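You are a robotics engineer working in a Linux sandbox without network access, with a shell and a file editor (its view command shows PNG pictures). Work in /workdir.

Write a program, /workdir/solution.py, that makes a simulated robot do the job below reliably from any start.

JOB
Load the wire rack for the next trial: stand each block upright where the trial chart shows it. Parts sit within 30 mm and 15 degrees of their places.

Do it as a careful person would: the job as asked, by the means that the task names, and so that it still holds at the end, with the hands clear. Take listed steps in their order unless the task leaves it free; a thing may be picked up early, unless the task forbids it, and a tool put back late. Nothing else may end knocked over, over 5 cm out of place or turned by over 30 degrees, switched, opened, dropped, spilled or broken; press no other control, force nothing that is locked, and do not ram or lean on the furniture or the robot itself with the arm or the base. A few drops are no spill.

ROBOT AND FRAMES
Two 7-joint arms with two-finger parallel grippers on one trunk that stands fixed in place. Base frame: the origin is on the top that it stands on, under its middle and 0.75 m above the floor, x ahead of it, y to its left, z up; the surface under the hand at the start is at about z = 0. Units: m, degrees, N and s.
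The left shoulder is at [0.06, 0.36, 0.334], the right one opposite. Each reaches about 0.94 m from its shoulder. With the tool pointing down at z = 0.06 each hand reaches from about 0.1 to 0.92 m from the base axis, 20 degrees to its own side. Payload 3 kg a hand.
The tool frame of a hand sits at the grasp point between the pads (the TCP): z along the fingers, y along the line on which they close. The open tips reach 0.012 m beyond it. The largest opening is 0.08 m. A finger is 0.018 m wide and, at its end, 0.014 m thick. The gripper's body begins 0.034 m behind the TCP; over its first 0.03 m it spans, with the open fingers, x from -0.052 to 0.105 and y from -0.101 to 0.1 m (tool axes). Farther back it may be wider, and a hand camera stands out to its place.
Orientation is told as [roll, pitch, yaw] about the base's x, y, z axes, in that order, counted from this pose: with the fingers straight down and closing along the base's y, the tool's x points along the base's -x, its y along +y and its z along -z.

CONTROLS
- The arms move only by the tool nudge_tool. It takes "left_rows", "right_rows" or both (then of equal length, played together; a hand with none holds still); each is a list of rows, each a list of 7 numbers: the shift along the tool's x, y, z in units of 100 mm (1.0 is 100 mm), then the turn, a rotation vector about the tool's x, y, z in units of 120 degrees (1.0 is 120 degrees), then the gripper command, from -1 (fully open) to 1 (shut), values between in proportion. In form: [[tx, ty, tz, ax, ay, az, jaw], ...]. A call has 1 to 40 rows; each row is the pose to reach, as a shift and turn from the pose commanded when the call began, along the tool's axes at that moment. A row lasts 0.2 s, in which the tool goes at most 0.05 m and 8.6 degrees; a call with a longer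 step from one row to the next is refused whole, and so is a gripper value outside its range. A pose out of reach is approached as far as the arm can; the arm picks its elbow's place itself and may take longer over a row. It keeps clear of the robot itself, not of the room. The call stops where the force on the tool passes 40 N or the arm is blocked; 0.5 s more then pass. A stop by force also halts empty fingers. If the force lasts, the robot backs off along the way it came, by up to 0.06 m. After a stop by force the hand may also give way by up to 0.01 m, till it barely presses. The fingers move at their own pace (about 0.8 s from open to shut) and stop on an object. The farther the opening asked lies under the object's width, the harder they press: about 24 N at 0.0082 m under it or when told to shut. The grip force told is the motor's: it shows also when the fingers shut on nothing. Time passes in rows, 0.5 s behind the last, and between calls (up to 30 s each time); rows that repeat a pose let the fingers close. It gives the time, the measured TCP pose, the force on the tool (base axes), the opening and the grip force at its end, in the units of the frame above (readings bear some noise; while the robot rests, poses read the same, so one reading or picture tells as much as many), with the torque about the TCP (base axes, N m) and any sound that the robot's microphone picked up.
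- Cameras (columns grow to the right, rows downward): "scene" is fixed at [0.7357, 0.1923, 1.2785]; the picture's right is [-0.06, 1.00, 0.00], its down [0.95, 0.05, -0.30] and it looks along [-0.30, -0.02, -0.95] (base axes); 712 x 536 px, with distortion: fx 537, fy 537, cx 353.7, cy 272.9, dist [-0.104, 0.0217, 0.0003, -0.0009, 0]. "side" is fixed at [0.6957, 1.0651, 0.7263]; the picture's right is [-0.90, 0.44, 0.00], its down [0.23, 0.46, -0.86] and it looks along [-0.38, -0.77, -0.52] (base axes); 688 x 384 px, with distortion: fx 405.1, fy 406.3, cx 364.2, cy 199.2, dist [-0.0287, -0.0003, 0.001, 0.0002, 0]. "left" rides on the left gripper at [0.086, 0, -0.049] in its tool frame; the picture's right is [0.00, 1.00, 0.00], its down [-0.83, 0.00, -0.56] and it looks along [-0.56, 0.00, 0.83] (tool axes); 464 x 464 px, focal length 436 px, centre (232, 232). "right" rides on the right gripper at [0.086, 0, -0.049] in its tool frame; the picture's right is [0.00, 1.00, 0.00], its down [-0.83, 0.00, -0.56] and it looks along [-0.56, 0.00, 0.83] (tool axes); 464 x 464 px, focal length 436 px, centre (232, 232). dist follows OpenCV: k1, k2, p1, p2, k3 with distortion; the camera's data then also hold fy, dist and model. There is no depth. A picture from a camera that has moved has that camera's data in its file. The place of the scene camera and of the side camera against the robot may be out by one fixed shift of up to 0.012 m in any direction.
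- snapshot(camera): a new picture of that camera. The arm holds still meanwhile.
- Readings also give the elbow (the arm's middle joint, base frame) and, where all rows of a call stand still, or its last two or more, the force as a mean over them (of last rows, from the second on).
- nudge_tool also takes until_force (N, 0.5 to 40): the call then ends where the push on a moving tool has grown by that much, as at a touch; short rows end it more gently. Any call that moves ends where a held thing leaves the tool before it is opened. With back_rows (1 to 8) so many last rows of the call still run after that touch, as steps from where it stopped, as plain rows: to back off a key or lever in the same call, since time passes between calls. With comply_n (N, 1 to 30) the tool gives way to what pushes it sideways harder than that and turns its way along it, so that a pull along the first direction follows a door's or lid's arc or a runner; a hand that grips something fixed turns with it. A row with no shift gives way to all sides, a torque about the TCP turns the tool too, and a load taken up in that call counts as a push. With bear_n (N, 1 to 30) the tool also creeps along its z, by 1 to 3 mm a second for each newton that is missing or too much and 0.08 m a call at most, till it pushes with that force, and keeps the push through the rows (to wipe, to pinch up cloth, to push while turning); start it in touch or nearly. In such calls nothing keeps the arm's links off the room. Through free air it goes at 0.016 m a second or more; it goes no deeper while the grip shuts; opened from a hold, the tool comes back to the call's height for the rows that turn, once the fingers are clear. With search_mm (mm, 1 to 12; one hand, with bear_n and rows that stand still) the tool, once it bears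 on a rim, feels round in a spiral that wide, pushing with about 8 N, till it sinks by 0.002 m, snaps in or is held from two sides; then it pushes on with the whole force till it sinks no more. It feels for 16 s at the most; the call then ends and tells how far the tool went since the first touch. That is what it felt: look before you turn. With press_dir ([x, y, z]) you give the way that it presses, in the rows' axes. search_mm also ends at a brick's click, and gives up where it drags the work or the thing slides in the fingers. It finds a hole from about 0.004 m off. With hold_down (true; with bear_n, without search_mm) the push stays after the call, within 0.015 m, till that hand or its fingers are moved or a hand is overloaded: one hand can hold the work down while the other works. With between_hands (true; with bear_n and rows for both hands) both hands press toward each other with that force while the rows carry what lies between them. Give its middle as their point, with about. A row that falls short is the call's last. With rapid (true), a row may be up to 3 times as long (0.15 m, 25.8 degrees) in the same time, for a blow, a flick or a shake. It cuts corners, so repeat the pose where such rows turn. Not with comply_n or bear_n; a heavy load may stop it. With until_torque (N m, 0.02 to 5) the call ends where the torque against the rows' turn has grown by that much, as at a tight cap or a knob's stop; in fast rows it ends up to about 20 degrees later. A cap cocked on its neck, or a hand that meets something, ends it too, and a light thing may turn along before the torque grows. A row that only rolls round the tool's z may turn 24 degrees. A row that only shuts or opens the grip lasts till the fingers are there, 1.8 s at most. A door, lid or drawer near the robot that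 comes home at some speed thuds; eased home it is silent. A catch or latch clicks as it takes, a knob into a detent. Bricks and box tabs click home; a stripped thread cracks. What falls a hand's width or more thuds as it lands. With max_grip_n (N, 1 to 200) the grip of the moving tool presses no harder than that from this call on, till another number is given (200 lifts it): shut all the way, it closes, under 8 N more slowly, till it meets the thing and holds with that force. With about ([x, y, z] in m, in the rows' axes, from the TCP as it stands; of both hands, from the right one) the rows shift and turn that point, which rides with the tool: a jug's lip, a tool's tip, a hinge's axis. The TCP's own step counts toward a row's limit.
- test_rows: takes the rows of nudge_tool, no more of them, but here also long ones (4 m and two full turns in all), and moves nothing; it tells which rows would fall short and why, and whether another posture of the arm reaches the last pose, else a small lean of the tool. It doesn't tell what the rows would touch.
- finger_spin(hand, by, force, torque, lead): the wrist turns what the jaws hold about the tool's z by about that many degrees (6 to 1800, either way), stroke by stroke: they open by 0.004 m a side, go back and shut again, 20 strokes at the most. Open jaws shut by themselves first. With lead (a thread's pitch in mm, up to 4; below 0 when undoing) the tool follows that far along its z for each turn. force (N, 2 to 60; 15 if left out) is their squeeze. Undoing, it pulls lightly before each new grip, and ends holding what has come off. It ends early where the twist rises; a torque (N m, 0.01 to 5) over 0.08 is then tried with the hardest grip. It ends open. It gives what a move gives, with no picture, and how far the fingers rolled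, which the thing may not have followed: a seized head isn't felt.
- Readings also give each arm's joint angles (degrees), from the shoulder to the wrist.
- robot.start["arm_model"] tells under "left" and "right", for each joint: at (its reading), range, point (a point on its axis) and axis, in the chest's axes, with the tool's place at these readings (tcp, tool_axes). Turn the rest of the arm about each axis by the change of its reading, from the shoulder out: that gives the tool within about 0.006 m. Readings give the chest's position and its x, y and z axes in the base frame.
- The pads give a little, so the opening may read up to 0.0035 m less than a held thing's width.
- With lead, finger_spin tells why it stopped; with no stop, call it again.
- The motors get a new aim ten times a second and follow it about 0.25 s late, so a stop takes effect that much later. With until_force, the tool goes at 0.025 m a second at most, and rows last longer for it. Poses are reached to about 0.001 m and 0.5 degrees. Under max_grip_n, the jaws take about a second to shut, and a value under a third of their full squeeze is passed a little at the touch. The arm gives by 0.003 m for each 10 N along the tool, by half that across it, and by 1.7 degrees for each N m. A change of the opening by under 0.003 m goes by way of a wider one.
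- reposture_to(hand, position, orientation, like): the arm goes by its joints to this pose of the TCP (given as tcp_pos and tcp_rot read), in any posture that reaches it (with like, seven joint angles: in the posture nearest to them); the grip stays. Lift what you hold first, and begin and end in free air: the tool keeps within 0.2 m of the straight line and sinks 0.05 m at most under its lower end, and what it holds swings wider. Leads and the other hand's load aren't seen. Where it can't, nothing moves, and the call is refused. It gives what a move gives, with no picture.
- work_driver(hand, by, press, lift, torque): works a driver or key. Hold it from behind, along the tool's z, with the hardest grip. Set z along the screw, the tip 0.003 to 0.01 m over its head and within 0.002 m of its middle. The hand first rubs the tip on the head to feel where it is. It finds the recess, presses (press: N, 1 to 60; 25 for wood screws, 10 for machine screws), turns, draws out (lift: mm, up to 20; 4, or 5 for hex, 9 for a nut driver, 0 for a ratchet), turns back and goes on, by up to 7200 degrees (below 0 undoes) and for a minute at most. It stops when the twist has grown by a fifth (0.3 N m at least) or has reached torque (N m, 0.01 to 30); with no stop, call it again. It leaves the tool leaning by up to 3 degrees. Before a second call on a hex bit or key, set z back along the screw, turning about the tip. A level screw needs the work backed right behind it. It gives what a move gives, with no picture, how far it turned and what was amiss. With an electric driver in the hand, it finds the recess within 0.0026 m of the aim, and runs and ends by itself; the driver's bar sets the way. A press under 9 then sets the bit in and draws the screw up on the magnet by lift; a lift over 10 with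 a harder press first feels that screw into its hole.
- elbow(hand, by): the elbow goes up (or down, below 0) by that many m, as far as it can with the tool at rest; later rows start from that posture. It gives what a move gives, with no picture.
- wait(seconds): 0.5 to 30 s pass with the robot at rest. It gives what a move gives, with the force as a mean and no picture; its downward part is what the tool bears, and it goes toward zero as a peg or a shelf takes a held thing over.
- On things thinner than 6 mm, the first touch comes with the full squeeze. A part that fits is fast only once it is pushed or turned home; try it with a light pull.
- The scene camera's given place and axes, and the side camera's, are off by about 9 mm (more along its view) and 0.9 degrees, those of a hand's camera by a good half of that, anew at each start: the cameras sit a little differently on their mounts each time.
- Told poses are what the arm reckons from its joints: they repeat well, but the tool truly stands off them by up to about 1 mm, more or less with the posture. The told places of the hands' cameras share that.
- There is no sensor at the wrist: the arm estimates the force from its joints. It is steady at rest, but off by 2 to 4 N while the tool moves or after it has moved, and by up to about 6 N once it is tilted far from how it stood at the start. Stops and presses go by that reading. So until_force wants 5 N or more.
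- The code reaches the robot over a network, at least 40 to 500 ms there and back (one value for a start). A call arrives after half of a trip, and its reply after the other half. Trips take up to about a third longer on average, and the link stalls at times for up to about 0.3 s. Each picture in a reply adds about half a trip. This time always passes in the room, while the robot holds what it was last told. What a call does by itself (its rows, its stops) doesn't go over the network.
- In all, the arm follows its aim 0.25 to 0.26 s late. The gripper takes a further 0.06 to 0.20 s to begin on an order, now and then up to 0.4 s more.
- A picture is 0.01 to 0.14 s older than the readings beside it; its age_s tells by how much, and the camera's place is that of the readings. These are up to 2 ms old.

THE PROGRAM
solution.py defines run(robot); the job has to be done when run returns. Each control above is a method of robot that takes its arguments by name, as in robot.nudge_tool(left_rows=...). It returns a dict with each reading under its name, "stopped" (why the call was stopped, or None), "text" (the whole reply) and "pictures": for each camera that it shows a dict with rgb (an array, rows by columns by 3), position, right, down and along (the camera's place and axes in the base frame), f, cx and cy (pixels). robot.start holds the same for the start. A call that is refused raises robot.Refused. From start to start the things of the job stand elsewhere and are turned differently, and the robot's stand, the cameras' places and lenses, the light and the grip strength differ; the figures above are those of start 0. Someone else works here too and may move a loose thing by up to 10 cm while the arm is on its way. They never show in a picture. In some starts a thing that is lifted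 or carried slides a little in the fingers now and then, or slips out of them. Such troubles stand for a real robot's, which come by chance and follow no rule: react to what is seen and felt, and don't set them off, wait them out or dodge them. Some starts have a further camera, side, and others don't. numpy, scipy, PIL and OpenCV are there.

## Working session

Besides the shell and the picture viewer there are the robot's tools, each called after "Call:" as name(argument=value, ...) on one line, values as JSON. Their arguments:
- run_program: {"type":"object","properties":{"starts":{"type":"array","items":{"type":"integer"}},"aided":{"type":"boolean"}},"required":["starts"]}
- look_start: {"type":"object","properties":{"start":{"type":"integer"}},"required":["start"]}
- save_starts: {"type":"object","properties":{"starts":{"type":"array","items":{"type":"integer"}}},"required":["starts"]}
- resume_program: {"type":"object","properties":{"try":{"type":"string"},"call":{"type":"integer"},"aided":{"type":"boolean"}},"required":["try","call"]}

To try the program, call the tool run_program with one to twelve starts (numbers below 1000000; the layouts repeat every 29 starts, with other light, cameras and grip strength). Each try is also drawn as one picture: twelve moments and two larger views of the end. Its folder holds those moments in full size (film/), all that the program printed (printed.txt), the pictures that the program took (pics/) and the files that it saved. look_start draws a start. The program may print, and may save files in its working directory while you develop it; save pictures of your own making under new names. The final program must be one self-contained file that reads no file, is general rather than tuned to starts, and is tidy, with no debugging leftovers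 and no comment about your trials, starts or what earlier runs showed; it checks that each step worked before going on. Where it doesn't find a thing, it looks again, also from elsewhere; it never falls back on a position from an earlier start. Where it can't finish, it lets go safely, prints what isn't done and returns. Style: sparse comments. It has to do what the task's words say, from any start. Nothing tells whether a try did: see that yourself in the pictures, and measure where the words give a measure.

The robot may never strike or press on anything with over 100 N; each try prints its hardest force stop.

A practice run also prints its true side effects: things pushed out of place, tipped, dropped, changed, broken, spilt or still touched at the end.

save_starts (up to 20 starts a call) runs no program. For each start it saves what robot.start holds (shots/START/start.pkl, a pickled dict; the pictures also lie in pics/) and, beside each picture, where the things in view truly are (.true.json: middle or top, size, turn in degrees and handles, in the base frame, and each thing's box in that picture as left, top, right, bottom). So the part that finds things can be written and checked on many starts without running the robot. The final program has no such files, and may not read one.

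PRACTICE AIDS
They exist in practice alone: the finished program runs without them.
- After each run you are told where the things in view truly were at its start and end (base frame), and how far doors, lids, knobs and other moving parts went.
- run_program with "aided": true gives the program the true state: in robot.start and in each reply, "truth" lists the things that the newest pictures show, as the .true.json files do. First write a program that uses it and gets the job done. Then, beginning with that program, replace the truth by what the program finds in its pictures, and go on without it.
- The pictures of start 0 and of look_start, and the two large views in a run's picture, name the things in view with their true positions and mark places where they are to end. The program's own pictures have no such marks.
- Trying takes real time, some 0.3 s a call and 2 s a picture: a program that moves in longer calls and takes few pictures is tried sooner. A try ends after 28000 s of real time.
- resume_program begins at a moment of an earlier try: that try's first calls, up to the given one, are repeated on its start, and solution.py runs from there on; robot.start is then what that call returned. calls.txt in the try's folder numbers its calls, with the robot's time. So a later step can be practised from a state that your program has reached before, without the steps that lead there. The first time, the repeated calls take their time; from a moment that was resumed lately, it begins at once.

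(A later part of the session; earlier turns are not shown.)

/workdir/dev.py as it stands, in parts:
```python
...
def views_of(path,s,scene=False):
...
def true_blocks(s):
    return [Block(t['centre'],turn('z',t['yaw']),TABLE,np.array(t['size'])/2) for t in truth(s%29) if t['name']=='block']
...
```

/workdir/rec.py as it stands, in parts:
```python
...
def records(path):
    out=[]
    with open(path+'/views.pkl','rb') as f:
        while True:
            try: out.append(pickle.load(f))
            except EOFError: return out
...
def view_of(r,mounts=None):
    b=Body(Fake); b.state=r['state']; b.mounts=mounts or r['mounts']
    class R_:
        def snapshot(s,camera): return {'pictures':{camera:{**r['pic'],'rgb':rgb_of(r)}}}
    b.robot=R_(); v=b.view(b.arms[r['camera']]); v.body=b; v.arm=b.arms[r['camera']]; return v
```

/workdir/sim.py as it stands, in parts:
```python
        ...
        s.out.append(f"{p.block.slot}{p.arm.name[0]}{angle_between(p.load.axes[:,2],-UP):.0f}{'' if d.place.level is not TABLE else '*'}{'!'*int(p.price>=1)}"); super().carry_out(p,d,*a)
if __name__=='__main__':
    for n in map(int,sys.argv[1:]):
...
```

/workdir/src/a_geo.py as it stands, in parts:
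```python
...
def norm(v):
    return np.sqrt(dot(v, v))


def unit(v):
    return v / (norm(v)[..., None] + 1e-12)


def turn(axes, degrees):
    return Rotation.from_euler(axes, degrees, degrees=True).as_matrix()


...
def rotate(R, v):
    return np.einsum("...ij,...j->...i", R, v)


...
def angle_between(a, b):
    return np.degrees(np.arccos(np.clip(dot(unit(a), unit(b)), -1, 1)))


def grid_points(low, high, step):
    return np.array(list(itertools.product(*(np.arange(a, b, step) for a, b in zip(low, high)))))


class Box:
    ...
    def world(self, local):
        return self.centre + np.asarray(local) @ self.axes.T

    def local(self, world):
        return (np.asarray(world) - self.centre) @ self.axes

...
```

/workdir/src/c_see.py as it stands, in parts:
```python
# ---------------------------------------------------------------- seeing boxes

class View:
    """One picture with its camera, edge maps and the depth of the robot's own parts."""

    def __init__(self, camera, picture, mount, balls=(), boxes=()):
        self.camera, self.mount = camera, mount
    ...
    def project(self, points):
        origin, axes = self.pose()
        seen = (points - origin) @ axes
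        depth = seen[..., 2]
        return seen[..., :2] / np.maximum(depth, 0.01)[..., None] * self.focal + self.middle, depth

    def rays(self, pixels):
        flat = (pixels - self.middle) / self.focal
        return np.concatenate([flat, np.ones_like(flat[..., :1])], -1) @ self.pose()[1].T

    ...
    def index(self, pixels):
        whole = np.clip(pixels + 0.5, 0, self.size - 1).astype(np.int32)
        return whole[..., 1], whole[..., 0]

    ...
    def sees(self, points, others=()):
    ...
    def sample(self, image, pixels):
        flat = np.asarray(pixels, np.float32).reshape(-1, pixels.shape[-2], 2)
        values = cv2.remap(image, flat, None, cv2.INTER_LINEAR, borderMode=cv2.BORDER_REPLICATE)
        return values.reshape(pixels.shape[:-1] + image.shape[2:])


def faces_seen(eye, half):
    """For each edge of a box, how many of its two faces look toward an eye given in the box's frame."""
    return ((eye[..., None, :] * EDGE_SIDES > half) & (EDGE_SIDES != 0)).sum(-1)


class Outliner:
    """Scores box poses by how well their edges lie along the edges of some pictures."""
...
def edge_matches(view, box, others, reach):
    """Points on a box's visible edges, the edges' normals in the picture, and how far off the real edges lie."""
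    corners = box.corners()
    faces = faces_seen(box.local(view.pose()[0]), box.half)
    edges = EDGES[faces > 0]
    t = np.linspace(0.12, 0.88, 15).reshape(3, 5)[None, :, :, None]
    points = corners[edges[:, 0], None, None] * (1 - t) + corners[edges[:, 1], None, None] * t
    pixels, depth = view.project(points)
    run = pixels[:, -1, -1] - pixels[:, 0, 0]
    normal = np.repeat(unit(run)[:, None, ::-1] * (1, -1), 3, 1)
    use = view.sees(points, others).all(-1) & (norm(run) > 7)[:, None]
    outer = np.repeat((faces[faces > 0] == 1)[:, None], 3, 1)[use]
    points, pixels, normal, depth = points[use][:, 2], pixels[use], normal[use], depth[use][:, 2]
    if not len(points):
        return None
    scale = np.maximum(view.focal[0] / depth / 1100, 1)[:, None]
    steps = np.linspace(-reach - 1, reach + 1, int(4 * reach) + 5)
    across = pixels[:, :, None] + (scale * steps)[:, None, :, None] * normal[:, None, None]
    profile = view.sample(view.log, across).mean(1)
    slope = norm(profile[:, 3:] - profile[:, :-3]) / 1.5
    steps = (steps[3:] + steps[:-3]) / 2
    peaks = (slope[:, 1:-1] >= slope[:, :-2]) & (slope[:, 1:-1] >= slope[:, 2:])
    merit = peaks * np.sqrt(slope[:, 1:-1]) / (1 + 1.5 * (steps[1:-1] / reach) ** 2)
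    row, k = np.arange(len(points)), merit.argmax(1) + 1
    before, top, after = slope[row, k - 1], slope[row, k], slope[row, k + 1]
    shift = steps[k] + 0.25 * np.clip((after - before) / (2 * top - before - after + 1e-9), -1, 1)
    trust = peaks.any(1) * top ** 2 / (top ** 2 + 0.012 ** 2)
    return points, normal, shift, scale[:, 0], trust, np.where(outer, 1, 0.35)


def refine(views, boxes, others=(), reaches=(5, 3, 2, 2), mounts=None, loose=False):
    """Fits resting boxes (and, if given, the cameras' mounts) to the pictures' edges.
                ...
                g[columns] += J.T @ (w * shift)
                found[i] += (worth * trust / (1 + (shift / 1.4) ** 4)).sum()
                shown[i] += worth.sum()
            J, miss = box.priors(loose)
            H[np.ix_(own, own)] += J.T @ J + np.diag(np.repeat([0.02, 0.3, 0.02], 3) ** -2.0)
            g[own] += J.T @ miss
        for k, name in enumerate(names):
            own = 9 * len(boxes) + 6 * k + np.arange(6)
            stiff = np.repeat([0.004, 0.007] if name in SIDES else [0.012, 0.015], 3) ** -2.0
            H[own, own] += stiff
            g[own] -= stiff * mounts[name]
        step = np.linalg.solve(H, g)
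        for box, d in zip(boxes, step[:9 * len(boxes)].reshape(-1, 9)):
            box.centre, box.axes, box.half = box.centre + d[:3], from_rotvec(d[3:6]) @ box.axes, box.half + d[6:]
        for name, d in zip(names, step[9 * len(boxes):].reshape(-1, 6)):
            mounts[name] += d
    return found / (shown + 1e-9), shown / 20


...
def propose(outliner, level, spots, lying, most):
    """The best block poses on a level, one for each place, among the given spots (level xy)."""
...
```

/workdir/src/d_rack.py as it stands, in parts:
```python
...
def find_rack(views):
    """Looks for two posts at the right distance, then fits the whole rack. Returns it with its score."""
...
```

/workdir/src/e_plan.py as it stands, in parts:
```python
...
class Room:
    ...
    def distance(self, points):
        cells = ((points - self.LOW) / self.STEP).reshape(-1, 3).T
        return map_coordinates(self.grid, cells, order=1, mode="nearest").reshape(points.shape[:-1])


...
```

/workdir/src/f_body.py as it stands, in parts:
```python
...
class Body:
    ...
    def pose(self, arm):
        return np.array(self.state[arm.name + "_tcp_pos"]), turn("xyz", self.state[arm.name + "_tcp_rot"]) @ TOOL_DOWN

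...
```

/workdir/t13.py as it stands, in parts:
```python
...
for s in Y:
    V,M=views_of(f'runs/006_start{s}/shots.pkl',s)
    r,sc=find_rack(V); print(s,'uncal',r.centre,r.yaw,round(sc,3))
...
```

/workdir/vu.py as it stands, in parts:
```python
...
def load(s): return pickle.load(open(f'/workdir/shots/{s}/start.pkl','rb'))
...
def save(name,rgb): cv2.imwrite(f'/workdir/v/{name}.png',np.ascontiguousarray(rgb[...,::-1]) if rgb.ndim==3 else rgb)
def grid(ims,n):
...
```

View /workdir/v/a.png

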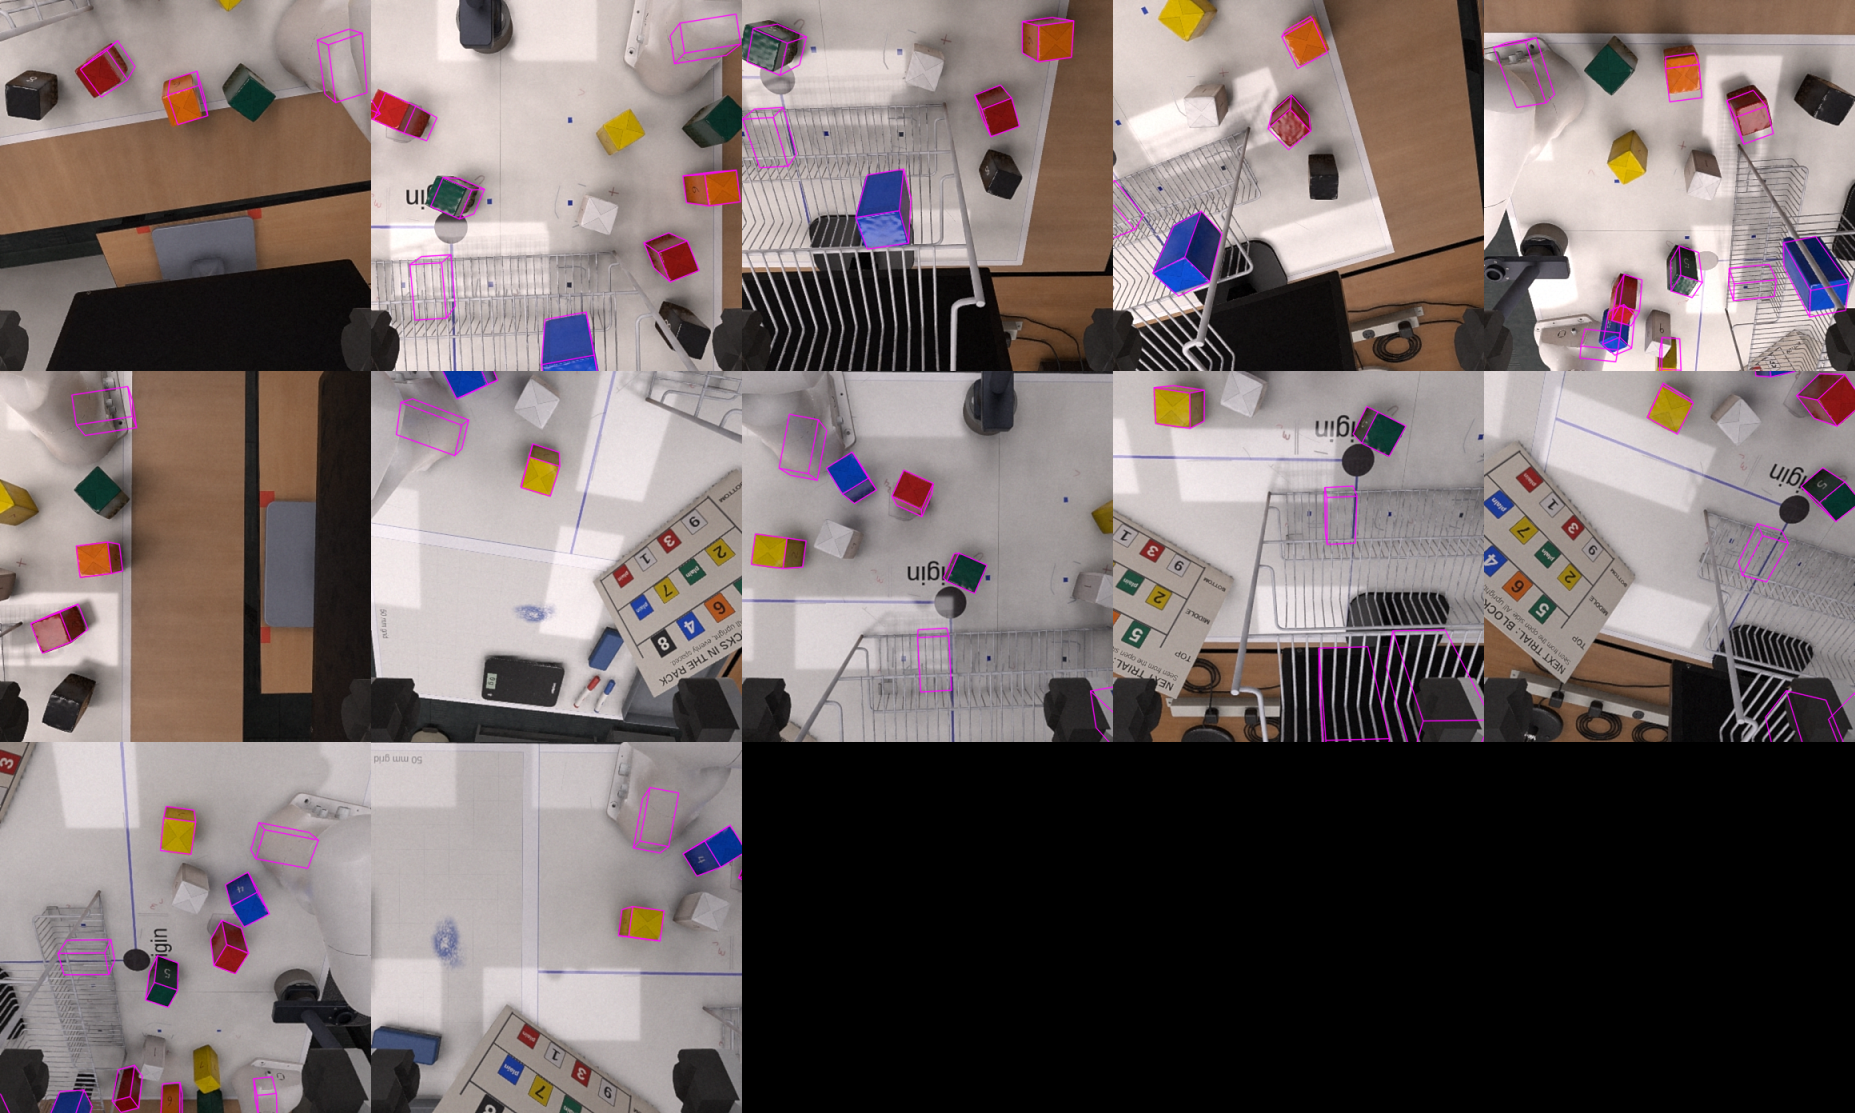

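```bash
cd /workdir && cat > t19.py <<'EOF'
from rec import *
from scipy.optimize import least_squares
def calibrate(views, mounts):
    sift, matcher = cv2.SIFT_create(700, contrastThreshold=0.02), cv2.BFMatcher()
    marks = []
    for view in views:
        grey = cv2.cvtColor(view.rgb, cv2.COLOR_RGB2GRAY).astype(np.uint8)
        points, looks = sift.detectAndCompute(grey, (view.robot_depth > 8).astype(np.uint8))
        marks.append((np.array([p.pt for p in points]), looks))
    pairs = []
    for i, j in itertools.combinations(range(len(views)), 2):
        if min(len(marks[i][0]), len(marks[j][0])) > 2:
            sure = [(a.queryIdx, a.trainIdx) for a, b in matcher.knnMatch(marks[i][1], marks[j][1], k=2) if a.distance < 0.75 * b.distance]
            if len(sure) > 5:
                k = np.array(sure)
                pairs.append((views[i], marks[i][0][k[:, 0]], views[j], marks[j][0][k[:, 1]]))
    def misses(x):
        for name, part in zip(SIDES, x.reshape(2, 6)):
            mounts[name][:] = part * np.repeat([0.004, 0.007], 3)
        out = []
        for a, at_a, b, at_b in pairs:
            base, u, v = unit(b.pose()[0] - a.pose()[0]), unit(a.rays(at_a)), unit(b.rays(at_b))
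            out.append(a.focal[0] * dot(np.cross(base, u), v) / np.hypot(norm(np.cross(base, u)), norm(np.cross(base, v))))
        return np.concatenate(out)
    x = np.zeros(12)
    for scale in (4, 1.5, 0.7):
        x = least_squares(lambda x: np.r_[scale * np.arctan(misses(x) / scale), x], x).x
    m=misses(x)
    return (abs(m)<1).sum(),len(m)
def surveys():
    for s in (0,3,5,9,11,13):
        V,m=views_of(f'runs/006_start{s}/shots.pkl',s); yield f'006/{s}',s,V,m
    for s in (0,3,11,13):
        R=records(f'runs/008_start{s}'); m={h:np.zeros(6) for h in SIDES}; yield f'008/{s}',s,[view_of(r,m) for r in R if r['tag']=='survey'],m
if __name__=='__main__':
  for name,s,V,m in surveys():
    t=time.time(); n=calibrate(V,m); a=np.r_[m['left'],m['right']]*1000; t=time.time()-t
    T=[b for b in true_blocks(s) if b.centre[2]<0.1]
    f,_=refine(V,T,reaches=(5,4,3,2,2),mounts={h:m[h] for h in SIDES})
    print(name,n,f'{t:.1f}s',a.round(1),'\n      d',(np.r_[m['left'],m['right']]*1000-a).round(1),f.min().round(2))
EOF
OMP_NUM_THREADS=1 python t19.py
```

```text
006/0 (np.int64(1086), 3873) 24.5s [-7.8 -2.9 -6.5  1.4  0.7  1.3  2.   5.3  2.5 -0.3  4.9 15.9] 
      d [ 8.3  3.6 -0.1  2.1 -8.1  2.2  7.5 -3.  -2.2 -6.3 -8.  -2.3] 0.82
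006/3 (np.int64(773), 2918) 21.9s [-2.6 -0.1 13.4 -9.5 17.   1.   1.8 -5.7 -8.8 -0.8  7.4 -3.4] 
      d [ 1.7  3.8  0.1  4.5 -1.5  0.1  1.2  3.5  0.5  4.1 -1.5 -0.5] 0.9
006/5 (np.int64(1065), 2986) 47.0s [  2.2   0.7  -0.9  -0.8   5.4 -11.3   1.   -0.5  -0.2  -0.6   0.1  -6.8] 
      d [ 0.8 -0.4  0.4 -1.2 -0.4 -0.3 -0.9  2.6  1.2  3.2  1.1  0.6] 0.9
006/9 (np.int64(1027), 3114) 8.4s [  7.4  -6.9   5.8  -7.9 -18.   -3.5  -1.5  -4.1  -0.6  -3.8  -6.8  -5. ] 
      d [-6.2  5.2 -0.1  6.7  8.3  3.5 -1.7  4.6  0.4  6.2  3.2  0.3] 0.86
006/11 (np.int64(1165), 2589) 10.8s [-1.3  1.  11.7 -9.4 -4.6 16.3 -0.6 -2.  -2.4  0.8 -1.5  1.9] 
      d [-1.5  1.9  0.2  2.6  2.8 -0.6 -1.9 -0.8 -0.2 -1.5  2.9 -3. ] 0.83
006/13 (np.int64(813), 2608) 19.7s [ 4.5  0.9 10.5  7.1 -5.2 -2.8  1.7  1.3 -4.3  2.2  7.5  0.1] 
      d [ 1.   0.8 -0.6  0.4 -0.4 -0.9 -1.1  1.3  0.9  1.8  1.3  2.2] 0.86
008/0 (np.int64(736), 3440) 13.7s [-5.7  1.  -4.7  6.5 -0.6  5.6  1.8  1.6  3.3 -5.1  4.7 17.6] 
      d [ 5.9 -0.3 -2.  -3.1 -6.3 -2.6  7.2  1.  -1.1 -0.4 -7.7 -2.5] 0.85
008/3 (np.int64(508), 2633) 11.0s [ -5.1  -7.2  12.4 -19.4  19.    2.4   2.4  -7.8  -8.6  -3.1   5.9  -2.2] 
      d [ 4.2 11.2  1.3 14.8 -4.  -1.2  1.1  5.7  0.3  6.6 -1.6 -0.6] 0.9
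008/11 (np.int64(944), 2422) 9.2s [ -1.4  -0.6  11.  -11.4  -4.4  16.4   0.4  -3.3  -2.   -1.   -2.3   1.9] 
      d [-1.6  3.8  0.9  5.6  3.1 -1.1 -2.9  0.5 -0.7  0.6  4.3 -3. ] 0.79
008/13 (np.int64(475), 1939) 11.0s [ 4.7  2.4  8.4  8.2 -4.2 -2.3  1.1  0.2 -3.4 -0.4  6.9  3.4] 
      d [-1.9  0.1  0.9  0.4  1.9  1.5  1.9  3.1 -0.2  5.7 -1.7 -0.8] 0.79
```

```bash
cd /workdir && python - <<'EOF'
s=open('src/c_see.py').read()
s=s.replace('''def faces_seen(eye, half):''','''def calibrate(views, mounts):
    """A first guess of how the hand cameras sit on their mounts, from the features that two pictures share."""
    sift, marks, ends = cv2.SIFT_create(500, contrastThreshold=0.02), [], []
    for view in views:
        points, looks = sift.detectAndCompute(view.rgb.mean(-1).astype(np.uint8), (view.robot_depth > 8).astype(np.uint8))
        if len(points) > 2:
            marks.append((view, view.rays(np.array([p.pt for p in points])) @ view.pose()[1], looks))
    for (a, rays_a, looks_a), (b, rays_b, looks_b) in itertools.combinations(marks, 2):
        sure = [m for m, second in cv2.BFMatcher().knnMatch(looks_a, looks_b, k=2) if m.distance < 0.75 * second.distance]
        ends += [(view.origin, view.told_axes, SIDES.index(view.camera), ray) for m in sure if len(sure) > 5
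                 for view, ray in ((a, rays_a[m.queryIdx]), (b, rays_b[m.trainIdx]))]
    if not ends:
        return
    origin, axes, camera, ray = map(np.array, zip(*ends))

    def misses(x):
        mount = (x.reshape(2, 6) * MOUNT_PLAY)[camera]
        eyes, rays = origin + rotate(axes, mount[:, :3]), unit(rotate(axes, ray + np.cross(mount[:, 3:], ray)))
        base = unit(eyes[1::2] - eyes[::2])
        u, v = np.cross(base, rays[::2]), np.cross(base, rays[1::2])
        return views[0].focal[0] * dot(u, rays[1::2]) / (np.hypot(norm(u), norm(v)) + 1e-9)

    x = np.zeros(12)
    for pixels in np.geomspace(6, 0.8, 14):
        miss = misses(x)
        J = np.array([misses(x + d) - miss for d in 0.01 * np.eye(12)]) / 0.01
        weighted = J * 0.3 / (1 + (miss / pixels) ** 2) ** 2
        x -= np.linalg.solve(weighted @ J.T + np.eye(12), weighted @ miss + x)
    for name, mount in zip(SIDES, x.reshape(2, 6) * MOUNT_PLAY):
        mounts[name][:] = mount


def faces_seen(eye, half):''')
s=s.replace('''            stiff = np.repeat([0.004, 0.007] if name in SIDES else [0.012, 0.015], 3) ** -2.0
            H[own, own] += stiff
            g[own] -= stiff * mounts[name]''','''            H[own, own] += MOUNT_PLAY ** -2
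            g[own] -= MOUNT_PLAY ** -2 * mounts[name]''')
s=s.replace('''# ---------------------------------------------------------------- seeing boxes

''','''# ---------------------------------------------------------------- seeing boxes

MOUNT_PLAY = np.array([0.004, 0.004, 0.008, 0.007, 0.007, 0.009])


''')
open('src/c_see.py','w').write(s)
s=open('t19.py').read()
a=s.index('def calibrate'); b=s.index('def surveys')
open('t19.py','w').write(s[:a]+s[b:])
EOF
OMP_NUM_THREADS=1 python t19.py
```

```text
006/0 None 1.6s [-4.5  1.7 -5.9  7.5 -2.7  2.5  1.6  4.1  2.6 -2.1  5.4 16. ] 
      d [ 5.1 -1.  -0.7 -3.9 -4.8  1.   7.6 -2.1 -2.2 -4.8 -8.  -2. ] 0.82
006/3 None 1.3s [ 0.5  0.7 12.3 -9.  12.5  2.9  3.2 -3.4 -8.7  2.4  5.8 -3.8] 
      d [-1.5  2.9  1.4  4.   2.9 -1.8 -0.   1.3  0.1  0.9 -0.  -0.1] 0.9
006/5 None 1.2s [  2.3   0.2  -1.   -1.6   5.5 -11.2   0.7   0.9  -0.2   1.3   0.3  -6.5] 
      d [ 0.8  0.1  0.5 -0.4 -0.5 -0.4 -0.6  1.2  1.1  1.4  0.8  0.2] 0.9
006/9 None 1.3s [ 0.2 -2.9  4.8 -3.1 -8.6 -1.4 -1.1  0.3 -0.8  1.9 -7.  -4.6] 
      d [ 1.1  1.3  0.9  1.9 -1.2  1.4 -2.1  0.3  0.6  0.7  3.5 -0.1] 0.86
006/11 None 1.2s [-1.6  1.9 11.8 -8.  -4.2 16.4 -1.1 -1.7 -2.5  1.2 -0.7  1.9] 
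      d [-1.3  1.2  0.4  1.5  2.4 -0.5 -1.1 -0.9 -0.4 -1.7  1.8 -3.1] 0.83
006/13 None 1.1s [ 2.7  0.6 10.3  6.6 -3.2 -2.4  1.7  1.3 -4.2  2.2  7.2  0.5] 
      d [ 2.8  1.2 -0.3  1.1 -2.5 -1.3 -1.1  1.3  0.7  1.9  1.4  1.9] 0.86
008/0 None 1.2s [-0.3 -2.1 -4.7  2.  -7.4  2.2  5.   0.2  2.8 -7.2  0.4 17.5] 
      d [ 0.6  2.8 -2.1  1.3  0.4  0.7  3.8  2.1 -0.4  1.5 -3.1 -2.1] 0.85
008/3 None 1.0s [ 3.6  1.7 12.1 -6.5  7.   3.3  6.4 -0.5 -7.8  7.   1.3 -2.6] 
      d [-4.3  2.3  1.8  1.8  7.9 -2.1 -2.8 -1.6 -0.6 -3.5  2.9 -0.2] 0.89
008/11 None 1.1s [-2.8  2.6 11.  -7.1 -2.6 16.1 -2.6 -1.7 -1.9  1.2  1.9  2.3] 
      d [-0.3  0.8  1.3  1.6  1.4 -0.5  0.3 -0.9 -1.1 -1.4 -0.1 -3.4] 0.8
008/13 None 1.0s [ 0.4 -0.   6.7  3.1  1.4 -0.3  1.8 -0.1 -4.3 -1.8  5.5  4.4] 
      d [ 2.6  2.4  2.7  5.6 -3.9 -0.5  1.2  3.3  0.6  7.  -0.3 -1.6] 0.78
```

```bash
cd /workdir && cat > t20.py <<'EOF'
from t19 import *
FACE_GRID=grid_points((-0.7,-0.7),(0.8,0.8),0.2)
def face_points(view,box):
    eye=box.local(view.pose()[0])
    pts=[np.insert(FACE_GRID,k,np.sign(eye[k]),1) for k in range(3) if abs(eye[k])-box.half[k]>0.15*norm(eye)]
    return box.world(np.vstack(pts+[np.zeros((0,3))])*box.half)
def stats(views,b,others):
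    sm=[];ch=[];con=[]
    for v in views:
        P=face_points(v,b)
        if not len(P): continue
        ok=v.sees(P,others)
        if ok.sum()<10: continue
        px=v.project(P[ok])[0]; sm.append(v.sample(v.grain,px)[:,2])
        c=v.sample(v.log,px); ch.append(c)
    if not sm: return 0,0
    sm=np.concatenate(sm); c=np.vstack(ch); c=c-c.mean(1,keepdims=True)
    return (sm<0.7).mean(), np.median(norm(c-np.median(c,0)))
def all_true(s):
    T=[]
    for f in glob.glob(f'/workdir/shots/{s%29}/pics/*.true.json'):
        for t in json.load(open(f))['things']:
            if t['name']=='block' and all(norm(np.array(t['centre'])-c)>0.01 for c in T): T.append(np.array(t['centre']))
    return np.array(T)
if __name__=='__main__':
  for name,s,V,m in surveys():
    t0=time.time(); calibrate(V,m); mm={h:m[h] for h in SIDES}
    likely=propose(Outliner(V,2.0),TABLE,grid_points((0,-0.7),(0.65,0.9),0.007),False,20)
    for b in likely: refine(V,[b],reaches=(6,4,3))
    f,sh=refine(V,likely,reaches=(3,))
    refine(V,[b for b,x,y in zip(likely,f,sh) if x>0.6 and y>1],reaches=(5,4,3,2,2),mounts=mm)
    rack,sc=find_rack(V); T=all_true(s)
    good=[b for b in likely if norm(T-b.centre).min()<0.012]
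    o=Outliner(V,lambda view: 1.7 / max(view.origin[2], 0.25),good)
    for lying in (False,True):
        likely+=propose(o,TABLE,grid_points((0,-0.7),(0.7,0.9),0.007),lying,5)
        for shelf in rack.shelves: likely+=propose(o,shelf,grid_points((-0.06,-0.21),(0.045,0.21),0.005),lying,3)
    rows=[]
    for b in likely:
        oth=[g for g in good if g is not b]
        f,sh=refine(V,[b],oth,(5,3,2,2)); d=norm(T-b.centre).min()
        if d<0.006 or d>0.05: rows.append((d<0.006,f[0],sh[0],*stats(V,b,oth),d*1000,b.centre[2]))
    rows=np.array(rows); tr=rows[rows[:,0]>0]; fa=rows[rows[:,0]==0]
    print(name,len(T),len(tr),f'rack {sc:.2f} {time.time()-t0:.0f}s true: share>{tr[:,1].min():.2f} shown>{tr[:,2].min():.1f} smooth>{np.sort(tr[:,3])[:2].round(2)} chroma<{tr[:,4].max():.2f} err<{tr[:,5].max():.1f}')
    print('    false',[r[[1,2,3,4,6]].round(2).tolist() for r in fa[np.argsort(-fa[:,1])][:4]])
EOF
OMP_NUM_THREADS=1 python t20.py
```

```text
006/0 12 15 rack 0.49 19s true: share>0.00 shown>0.0 smooth>[0.   0.23] chroma<0.40 err<4.5
    false [[0.87, 1.18, 0.29, 0.02, 0.47], [0.84, 0.39, 0.12, 0.02, 0.05], [0.82, 0.74, 0.34, 0.02, 0.44], [0.81, 0.94, 0.29, 0.02, 0.44]]
006/3 12 17 rack 0.48 19s true: share>0.00 shown>0.0 smooth>[0. 0.] chroma<0.44 err<2.7
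    false [[0.96, 0.27, 0.81, 0.01, 0.05], [0.88, 0.3, 0.17, 0.02, 0.05], [0.86, 0.8, 0.31, 0.01, 0.47], [0.82, 0.8, 0.19, 0.02, 0.47]]
006/5 12 17 rack 0.47 22s true: share>0.00 shown>0.0 smooth>[0. 0.] chroma<0.50 err<3.4
    false [[0.94, 0.81, 0.5, 0.01, 0.47], [0.88, 0.8, 0.36, 0.02, 0.47], [0.85, 0.94, 0.36, 0.02, 0.47], [0.85, 1.06, 0.36, 0.02, 0.44]]
006/9 12 17 rack 0.52 20s true: share>0.00 shown>0.0 smooth>[0. 0.] chroma<0.56 err<2.4
    false [[0.95, 0.31, 0.0, 0.01, 0.03], [0.84, 1.06, 0.28, 0.01, 0.44], [0.83, 0.34, 0.27, 0.02, 0.44], [0.83, 0.87, 0.32, 0.01, 0.47]]
006/11 12 16 rack 0.50 22s true: share>0.00 shown>0.0 smooth>[0. 0.] chroma<0.40 err<3.7
    false [[0.95, 0.7, 0.38, 0.02, 0.47], [0.83, 0.48, 0.11, 0.02, 0.05], [0.81, 0.31, 0.3, 0.01, 0.03], [0.71, 0.87, 0.37, 0.02, 0.47]]
006/13 12 17 rack 0.46 20s true: share>0.00 shown>0.0 smooth>[0. 0.] chroma<0.43 err<2.8
    false [[0.84, 0.6, 0.33, 0.01, 0.47], [0.8, 0.87, 0.31, 0.01, 0.47], [0.74, 1.06, 0.23, 0.01, 0.44], [0.74, 0.94, 0.22, 0.01, 0.47]]
008/0 12 14 rack 0.49 17s true: share>0.67 shown>0.4 smooth>[0.06 0.22] chroma<0.41 err<4.0
    false [[0.85, 0.94, 0.28, 0.03, 0.44], [0.84, 0.59, 0.48, 0.02, 0.44], [0.75, 0.38, 0.11, 0.01, 0.05], [0.74, 1.08, 0.31, 0.02, 0.47]]
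008/3 12 17 rack 0.49 16s true: share>0.00 shown>0.0 smooth>[0. 0.] chroma<0.51 err<5.0
    false [[0.9, 0.52, 0.16, 0.02, 0.47], [0.86, 0.94, 0.13, 0.02, 0.47], [0.84, 0.43, 0.15, 0.02, 0.47], [0.81, 1.08, 0.15, 0.02, 0.44]]
008/11 12 17 rack 0.49 15s true: share>0.00 shown>0.0 smooth>[0. 0.] chroma<0.30 err<3.3
    false [[0.84, 0.74, 0.34, 0.02, 0.47], [0.77, 1.01, 0.3, 0.02, 0.44], [0.77, 0.92, 0.26, 0.02, 0.47], [0.75, 0.56, 0.1, 0.02, 0.05]]
008/13 12 17 rack 0.45 17s true: share>0.00 shown>0.0 smooth>[0. 0.] chroma<0.44 err<5.7
    false [[0.96, 0.29, 0.0, 0.01, 0.03], [0.89, 0.87, 0.27, 0.01, 0.47], [0.89, 0.46, 0.02, 0.02, 0.03], [0.88, 0.99, 0.22, 0.01, 0.47]]
```

```bash
cd /workdir && python - <<'EOF'
s=open('t20.py').read()
s=s.replace("    good=[b for b in likely if norm(T-b.centre).min()<0.012]","    good=[min(likely,key=lambda b:norm(b.centre-t)) for t in T]; good=[b for b in good if norm(T-b.centre).min()<0.006]; likely=[b for b in likely if b in good or norm(T-b.centre).min()>0.05]")
s=s.replace("[:2].round(2)} chroma","[:3].round(2)} chroma").replace("fa[np.argsort(-fa[:,1])][:4]","fa[np.argsort(-fa[:,1]*fa[:,3]*fa[:,2]/(fa[:,2]+0.3))][:3]")
open('t20.py','w').write(s)
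EOF
OMP_NUM_THREADS=1 python t20.py
```

```text
006/0 12 15 rack 0.49 20s true: share>0.00 shown>0.0 smooth>[0.   0.23 0.24] chroma<0.40 err<4.5
    false [[0.51, 7.42, 0.55, 0.01, 0.05], [0.68, 4.96, 0.34, 0.01, 0.26], [0.45, 3.68, 0.51, 0.05, 0.05]]
006/3 12 17 rack 0.48 22s true: share>0.00 shown>0.0 smooth>[0.   0.   0.11] chroma<0.44 err<2.7
    false [[0.96, 0.27, 0.81, 0.01, 0.05], [0.38, 5.4, 0.9, 0.01, 0.05], [0.6, 3.91, 0.44, 0.03, 0.05]]
006/5 12 17 rack 0.47 22s true: share>0.00 shown>0.0 smooth>[0. 0. 0.] chroma<0.50 err<3.4
    false [[0.47, 2.1, 0.99, 0.0, 0.05], [0.94, 0.81, 0.5, 0.01, 0.47], [0.55, 1.92, 0.69, 0.0, 0.05]]
006/9 12 17 rack 0.52 22s true: share>0.00 shown>0.0 smooth>[0.  0.  0.1] chroma<0.56 err<2.4
    false [[0.61, 4.16, 0.48, 0.01, 0.05], [0.73, 0.43, 0.63, 0.02, 0.05], [0.54, 6.16, 0.45, 0.01, 0.05]]
006/11 12 16 rack 0.50 23s true: share>0.00 shown>0.0 smooth>[0. 0. 0.] chroma<0.40 err<3.7
    false [[0.56, 4.29, 0.59, 0.0, 0.05], [0.68, 1.06, 0.54, 0.23, 0.45], [0.54, 3.17, 0.54, 0.01, 0.05]]
006/13 12 17 rack 0.46 23s true: share>0.00 shown>0.0 smooth>[0.   0.   0.22] chroma<0.43 err<2.8
    false [[0.45, 1.62, 0.74, 0.01, 0.05], [0.43, 1.87, 0.77, 0.0, 0.05], [0.59, 6.02, 0.48, 0.02, 0.05]]
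008/0 12 14 rack 0.49 20s true: share>0.67 shown>0.4 smooth>[0.06 0.22 0.24] chroma<0.41 err<4.0
    false [[0.59, 1.34, 0.87, 0.01, 0.05], [0.84, 0.59, 0.48, 0.02, 0.44], [0.53, 4.53, 0.48, 0.01, 0.24]]
008/3 12 17 rack 0.49 27s true: share>0.00 shown>0.0 smooth>[0. 0. 0.] chroma<0.51 err<5.0
    false [[0.38, 4.85, 0.91, 0.01, 0.05], [0.75, 0.9, 0.48, 0.01, 0.03], [0.51, 1.4, 0.62, 0.02, 0.05]]
008/11 12 17 rack 0.49 30s true: share>0.00 shown>0.0 smooth>[0. 0. 0.] chroma<0.30 err<3.3
    false [[0.42, 1.71, 0.82, 0.01, 0.05], [0.64, 0.57, 0.69, 0.01, 0.05], [0.43, 1.56, 0.8, 0.0, 0.05]]
008/13 12 17 rack 0.45 24s true: share>0.00 shown>0.0 smooth>[0.  0.  0.2] chroma<0.44 err<5.7
    false [[0.51, 1.3, 0.86, 0.0, 0.05], [0.5, 1.22, 0.77, 0.01, 0.05], [0.58, 0.57, 0.72, 0.01, 0.05]]
```

```bash
cd /workdir && python - <<'EOF'
s=open('src/c_see.py').read()
s=s.replace('''    trust = peaks.any(1) * top ** 2 / (top ** 2 + 0.012 ** 2)
''','''    beside = pixels[:, :, None] + (scale * (shift[:, None] + FLANKS))[:, None, :, None] * normal[:, None, None]
    flanks = np.median(view.sample(view.log, beside).mean(1).reshape(len(points), 2, -1, 3), 2)
    step = np.clip(norm(flanks[:, 0] - flanks[:, 1]) / (2 * top + 1e-6), 0, 1)  # a wire looks the same on both sides
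    trust = peaks.any(1) * step * top ** 2 / (top ** 2 + 0.012 ** 2)
''')
s=s.replace('''MOUNT_PLAY = ''','''FLANKS = np.array([-9, -7.5, -6, -4.5, -3, 3, 4.5, 6, 7.5, 9])
MOUNT_PLAY = ''')
open('src/c_see.py','w').write(s)
s=open('t20.py').read()
s=s.replace("if d<0.006 or d>0.05: rows","if (b in good or d>0.05) and min(c.distance(b.centre) for c in COL)>0.025: rows").replace("def all_true","COL=[c for h in SIDES for c in Arm(h,load(0)).column]+STAND\ndef all_true")
s=s.replace("-fa[:,1]*fa[:,3]*fa[:,2]/(fa[:,2]+0.3)","-fa[:,1]*fa[:,2]/(fa[:,2]+0.2)").replace("share>{tr[:,1].min():.2f}","share>{np.sort(tr[:,1])[:3].round(2)}").replace("smooth>{np.sort(tr[:,3])[:3].round(2)} chroma<{tr[:,4].max():.2f}","").replace("r[[1,2,3,4,6]]","r[[1,2,6]]")
s=s.replace("if x>0.6 and y>1]","if x>0.5 and y>1]")
open('t20.py','w').write(s)
EOF
OMP_NUM_THREADS=1 python t20.py
```

```text
006/0 12 11 rack 0.49 24s true: share>[0.8  0.82 0.85] shown>2.8  err<4.5
    false [[0.48, 7.85, 0.03], [0.45, 7.42, 0.05], [0.44, 5.28, 0.05]]
006/3 12 11 rack 0.48 23s true: share>[0.78 0.87 0.87] shown>5.0  err<1.9
    false [[0.48, 8.68, 0.03], [0.68, 0.43, 0.47], [0.47, 5.48, 0.05]]
006/5 12 11 rack 0.47 21s true: share>[0.82 0.85 0.91] shown>2.7  err<2.5
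    false [[0.57, 2.61, 0.03], [0.51, 3.73, 0.03], [0.49, 2.58, 0.05]]
006/9 12 11 rack 0.52 23s true: share>[0.75 0.85 0.86] shown>4.0  err<2.3
    false [[0.54, 2.57, 0.03], [0.51, 3.45, 0.24], [0.46, 6.41, 0.05]]
006/11 12 11 rack 0.49 25s true: share>[0.77 0.81 0.81] shown>2.4  err<3.3
    false [[0.59, 4.26, 0.03], [0.58, 2.92, 0.03], [0.57, 2.86, 0.03]]
006/13 12 11 rack 0.46 24s true: share>[0.8  0.81 0.85] shown>5.5  err<2.6
    false [[0.46, 6.07, 0.05], [0.45, 8.95, 0.03], [0.44, 7.3, 0.06]]
008/0 12 11 rack 0.49 21s true: share>[0.78 0.84 0.84] shown>1.7  err<3.9
    false [[0.57, 1.11, 0.44], [0.47, 8.24, 0.03], [0.49, 2.49, 0.03]]
008/3 12 11 rack 0.49 20s true: share>[0.78 0.88 0.89] shown>4.0  err<1.8
    false [[0.5, 3.57, 0.24], [0.48, 7.35, 0.04], [0.46, 8.18, 0.04]]
008/11 12 11 rack 0.49 18s true: share>[0.77 0.78 0.79] shown>1.9  err<3.3
    false [[0.55, 1.86, 0.05], [0.54, 2.02, 0.03], [0.54, 1.81, 0.03]]
008/13 12 11 rack 0.45 19s true: share>[0.78 0.79 0.82] shown>4.7  err<3.0
    false [[0.44, 8.46, 0.03], [0.43, 6.36, 0.04], [0.53, 0.6, 0.47]]
```

```bash
cd /workdir && cat > t21.py <<'EOF'
from t19 import *
def quads(view):
    found=[]
    grey=view.log
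    gx,gy=(cv2.Sobel(grey,cv2.CV_32F,*d)/8 for d in ((1,0),(0,1)))
    slope=np.sqrt(dot(gx,gx)+dot(gy,gy))
    for level in (0.03,0.05,0.08,0.13):
        edges=cv2.Canny((np.take_along_axis(gx,(gx*gx+gy*gy).argmax(-1)[...,None],-1)[...,0]*1000).astype(np.int16),(np.take_along_axis(gy,(gx*gx+gy*gy).argmax(-1)[...,None],-1)[...,0]*1000).astype(np.int16),level*400,level*1000,L2gradient=True)
        for c in cv2.findContours(cv2.dilate(edges,np.ones((2,2),np.uint8)),cv2.RETR_LIST,cv2.CHAIN_APPROX_NONE)[0]:
            area=cv2.contourArea(c)
            if 150<area<9000:
                q=cv2.approxPolyDP(cv2.convexHull(c),0.04*cv2.arcLength(cv2.convexHull(c),True),True)[:,0].astype(float)
                if len(q)==4 and area>0.85*cv2.contourArea(cv2.convexHull(c)) and all(norm(q.mean(0)-o.mean(0))>6 for o in found): found.append(q)
    return found
if __name__=='__main__':
  ims=[]
  for name,s,V,m in surveys():
    if name not in ('006/0','006/5','008/11','008/13'): continue
    Q=[quads(v) for v in V]
    for i in np.argsort([-len(q) for q in Q])[:2]:
        im=V[i].rgb.astype(np.uint8).copy(); cv2.polylines(im,[q.astype(np.int32) for q in Q[i]],True,(255,0,255),1); ims.append(im)
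  save('a',grid(ims,4))
EOF
OMP_NUM_THREADS=1 python t21.py
```

```text
(no output)
```

View /workdir/v/a.png

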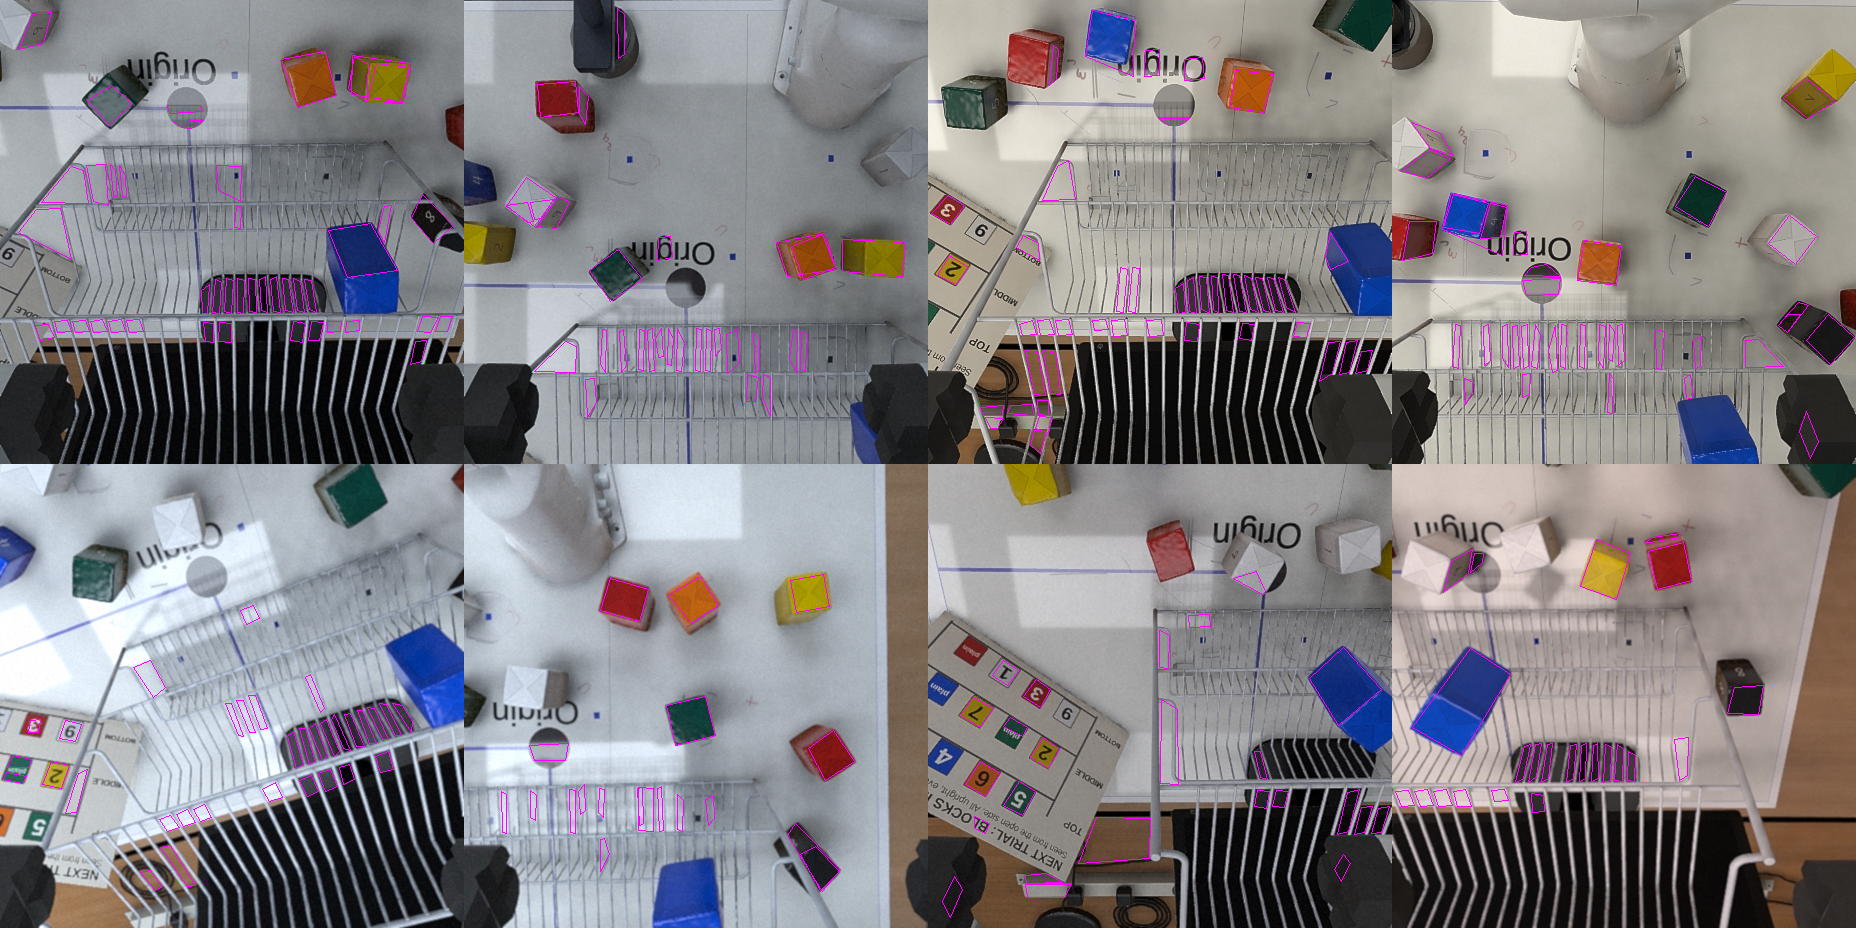

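```bash
cd /workdir && cat > t22.py <<'EOF'
from t19 import *
def blobs(view):
    lo,hi=view.rgb.min(-1),view.rgb.max(-1)
    mask=((hi-lo)/(hi+15)>0.55).astype(np.uint8)
    mask=cv2.morphologyEx(mask,cv2.MORPH_CLOSE,np.ones((5,5),np.uint8))
    out=[]
    for c in cv2.findContours(mask,cv2.RETR_EXTERNAL,cv2.CHAIN_APPROX_NONE)[0]:
        h=cv2.convexHull(c); m=cv2.moments(h)
        if 150<m['m00']<2500 and c.min()>1 and c.max()<462: out.append((m['m10']/m['m00'],m['m01']/m['m00']))
    return np.array(out).reshape(-1,2)
for name,s,V,m in surveys():
    if name not in ('006/3','006/13','006/9'): continue
    calibrate(V,m); T=[b for b in true_blocks(s) if b.centre[2]<0.1]; refine(V,T,reaches=(5,4,3,2,2),mounts={h:m[h] for h in SIDES})
    ch=[t for f in glob.glob(f'shots/{s}/pics/*.true.json') for t in json.load(open(f))['things'] if 'chart' in t['name']]
    if not ch: continue
    ch=ch[0]; print(ch); C=Box((*ch['centre'][:2],0),turn('z',ch['yaw']))
    L=[(i,v.pose()[0],unit(r)) for i,v in enumerate(V) for r in v.rays(blobs(v))]; pts=[]
    for (i,o,u),(j,p,w) in itertools.combinations(L,2):
        if i!=j and angle_between(u,w)>10:
            t=np.linalg.lstsq(np.c_[u,-w],p-o,rcond=None)[0]; a,b=o+t[0]*u,p+t[1]*w
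            l=C.local((a+b)/2)
            if norm(a-b)<0.0015 and abs(l[0])<0.2 and abs(l[1])<0.1 and 0<l[2]<0.25: pts.append(l)
    pts=np.array(pts); 
    while len(pts):
        n=(norm(pts[:,None]-pts)<0.006); k=n.sum(1).argmax()
        if n[k].sum()<3: break
        print(n[k].sum(),pts[n[k]].mean(0).round(4)); pts=pts[norm(pts-pts[k])>0.02]
EOF
OMP_NUM_THREADS=1 python t22.py
```

```text
{'name': 'trial chart', 'centre': [0.633, -0.55, 0.124], 'size': [0.38, 0.183, 0.248], 'yaw': -125.0, 'tilt': 0, 'foot_top_z': [0.0, 0.248], 'box': [444, 180, 526, 262]}
6 [-0.0043 -0.0746  0.0383]
3 [ 0.1196 -0.074   0.0372]
```

```bash
cd /workdir && python - <<'EOF'
import glob,json
for s in range(29):
    ch=[t for f in glob.glob(f'shots/{s}/pics/*.true.json') for t in json.load(open(f))['things'] if 'chart' in t['name']]
    if ch: print(s,ch[0]['centre'],ch[0]['yaw'],ch[0]['size'],end=' | ')
EOF
sed -i "s/if name not in ('006\/3','006\/13','006\/9')/if name not in ('006\/3','008\/3')/; s/n\[k\].sum()<3/n[k].sum()<1/; s/norm(a-b)<0.0015/norm(a-b)<0.003/; s/angle_between(u,w)>10/angle_between(u,w)>6/" t22.py; OMP_NUM_THREADS=1 python t22.py
```

```text
3 [0.633, -0.55, 0.124] -125.0 [0.38, 0.183, 0.248] | 15 [0.59, -0.278, 0.124] -137.0 [0.38, 0.183, 0.248] | 24 [0.59, -0.3, 0.124] -129.0 [0.38, 0.183, 0.248] | 26 [0.668, -0.521, 0.124] -125.0 [0.38, 0.183, 0.248] | 28 [0.572, -0.435, 0.124] -125.0 [0.38, 0.183, 0.248] | {'name': 'trial chart', 'centre': [0.633, -0.55, 0.124], 'size': [0.38, 0.183, 0.248], 'yaw': -125.0, 'tilt': 0, 'foot_top_z': [0.0, 0.248], 'box': [444, 180, 526, 262]}
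9 [-0.0043 -0.0746  0.0386]
5 [ 0.1195 -0.0749  0.0394]
3 [ 0.0579 -0.0326  0.1118]
3 [ 0.1197 -0.0328  0.1126]
1 [ 0.0514 -0.0213  0.0877]
1 [ 0.0516 -0.0065  0.0666]
1 [-0.0664 -0.0323  0.1109]
1 [0.0575 0.01   0.1852]
{'name': 'trial chart', 'centre': [0.633, -0.55, 0.124], 'size': [0.38, 0.183, 0.248], 'yaw': -125.0, 'tilt': 0, 'foot_top_z': [0.0, 0.248], 'box': [444, 180, 526, 262]}
5 [-0.0036 -0.0735  0.037 ]
3 [ 0.0583 -0.0317  0.1104]
2 [ 0.1206 -0.0729  0.0346]
2 [-0.0662 -0.0309  0.1091]
1 [ 0.1198 -0.032   0.1097]
1 [-0.0043  0.011   0.1834]
```

```bash
cd /workdir && cat > t23.py <<'EOF'
from t19 import *
for name,s,V,m in surveys():
    if name!='006/3': continue
    calibrate(V,m); T=[b for b in true_blocks(s) if b.centre[2]<0.1]; refine(V,T,reaches=(5,4,3,2,2),mounts={h:m[h] for h in SIDES})
    C=Box((0.633,-0.55,0),turn('z',-125)); card=Box(C.world((0.027,-0.0325,0.1115)),C.axes@turn('x',60))
    u,v=np.meshgrid(np.arange(-0.24,0.2,0.0005),np.arange(0.18,-0.15,-0.0005)); P=card.world(np.dstack([u,v,0*u]))
    best=sorted(V,key=lambda w:-w.sees(P[::20,::20]).mean())[:2]
    ims=[w.sample(w.rgb,w.project(P)[0]).astype(np.uint8) for w in best]
    for im in ims:
        for x in np.arange(-1.5,2)*0.062:
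            for y in (-0.085,0,0.085): cv2.rectangle(im,(int((x-0.02+0.24)*2000),int((0.18-y-0.025)*2000)),(int((x+0.02+0.24)*2000),int((0.18-y+0.025)*2000)),(255,0,255))
    save('a',grid(ims,2))
EOF
OMP_NUM_THREADS=1 python t23.py
```

```text
(no output)
```

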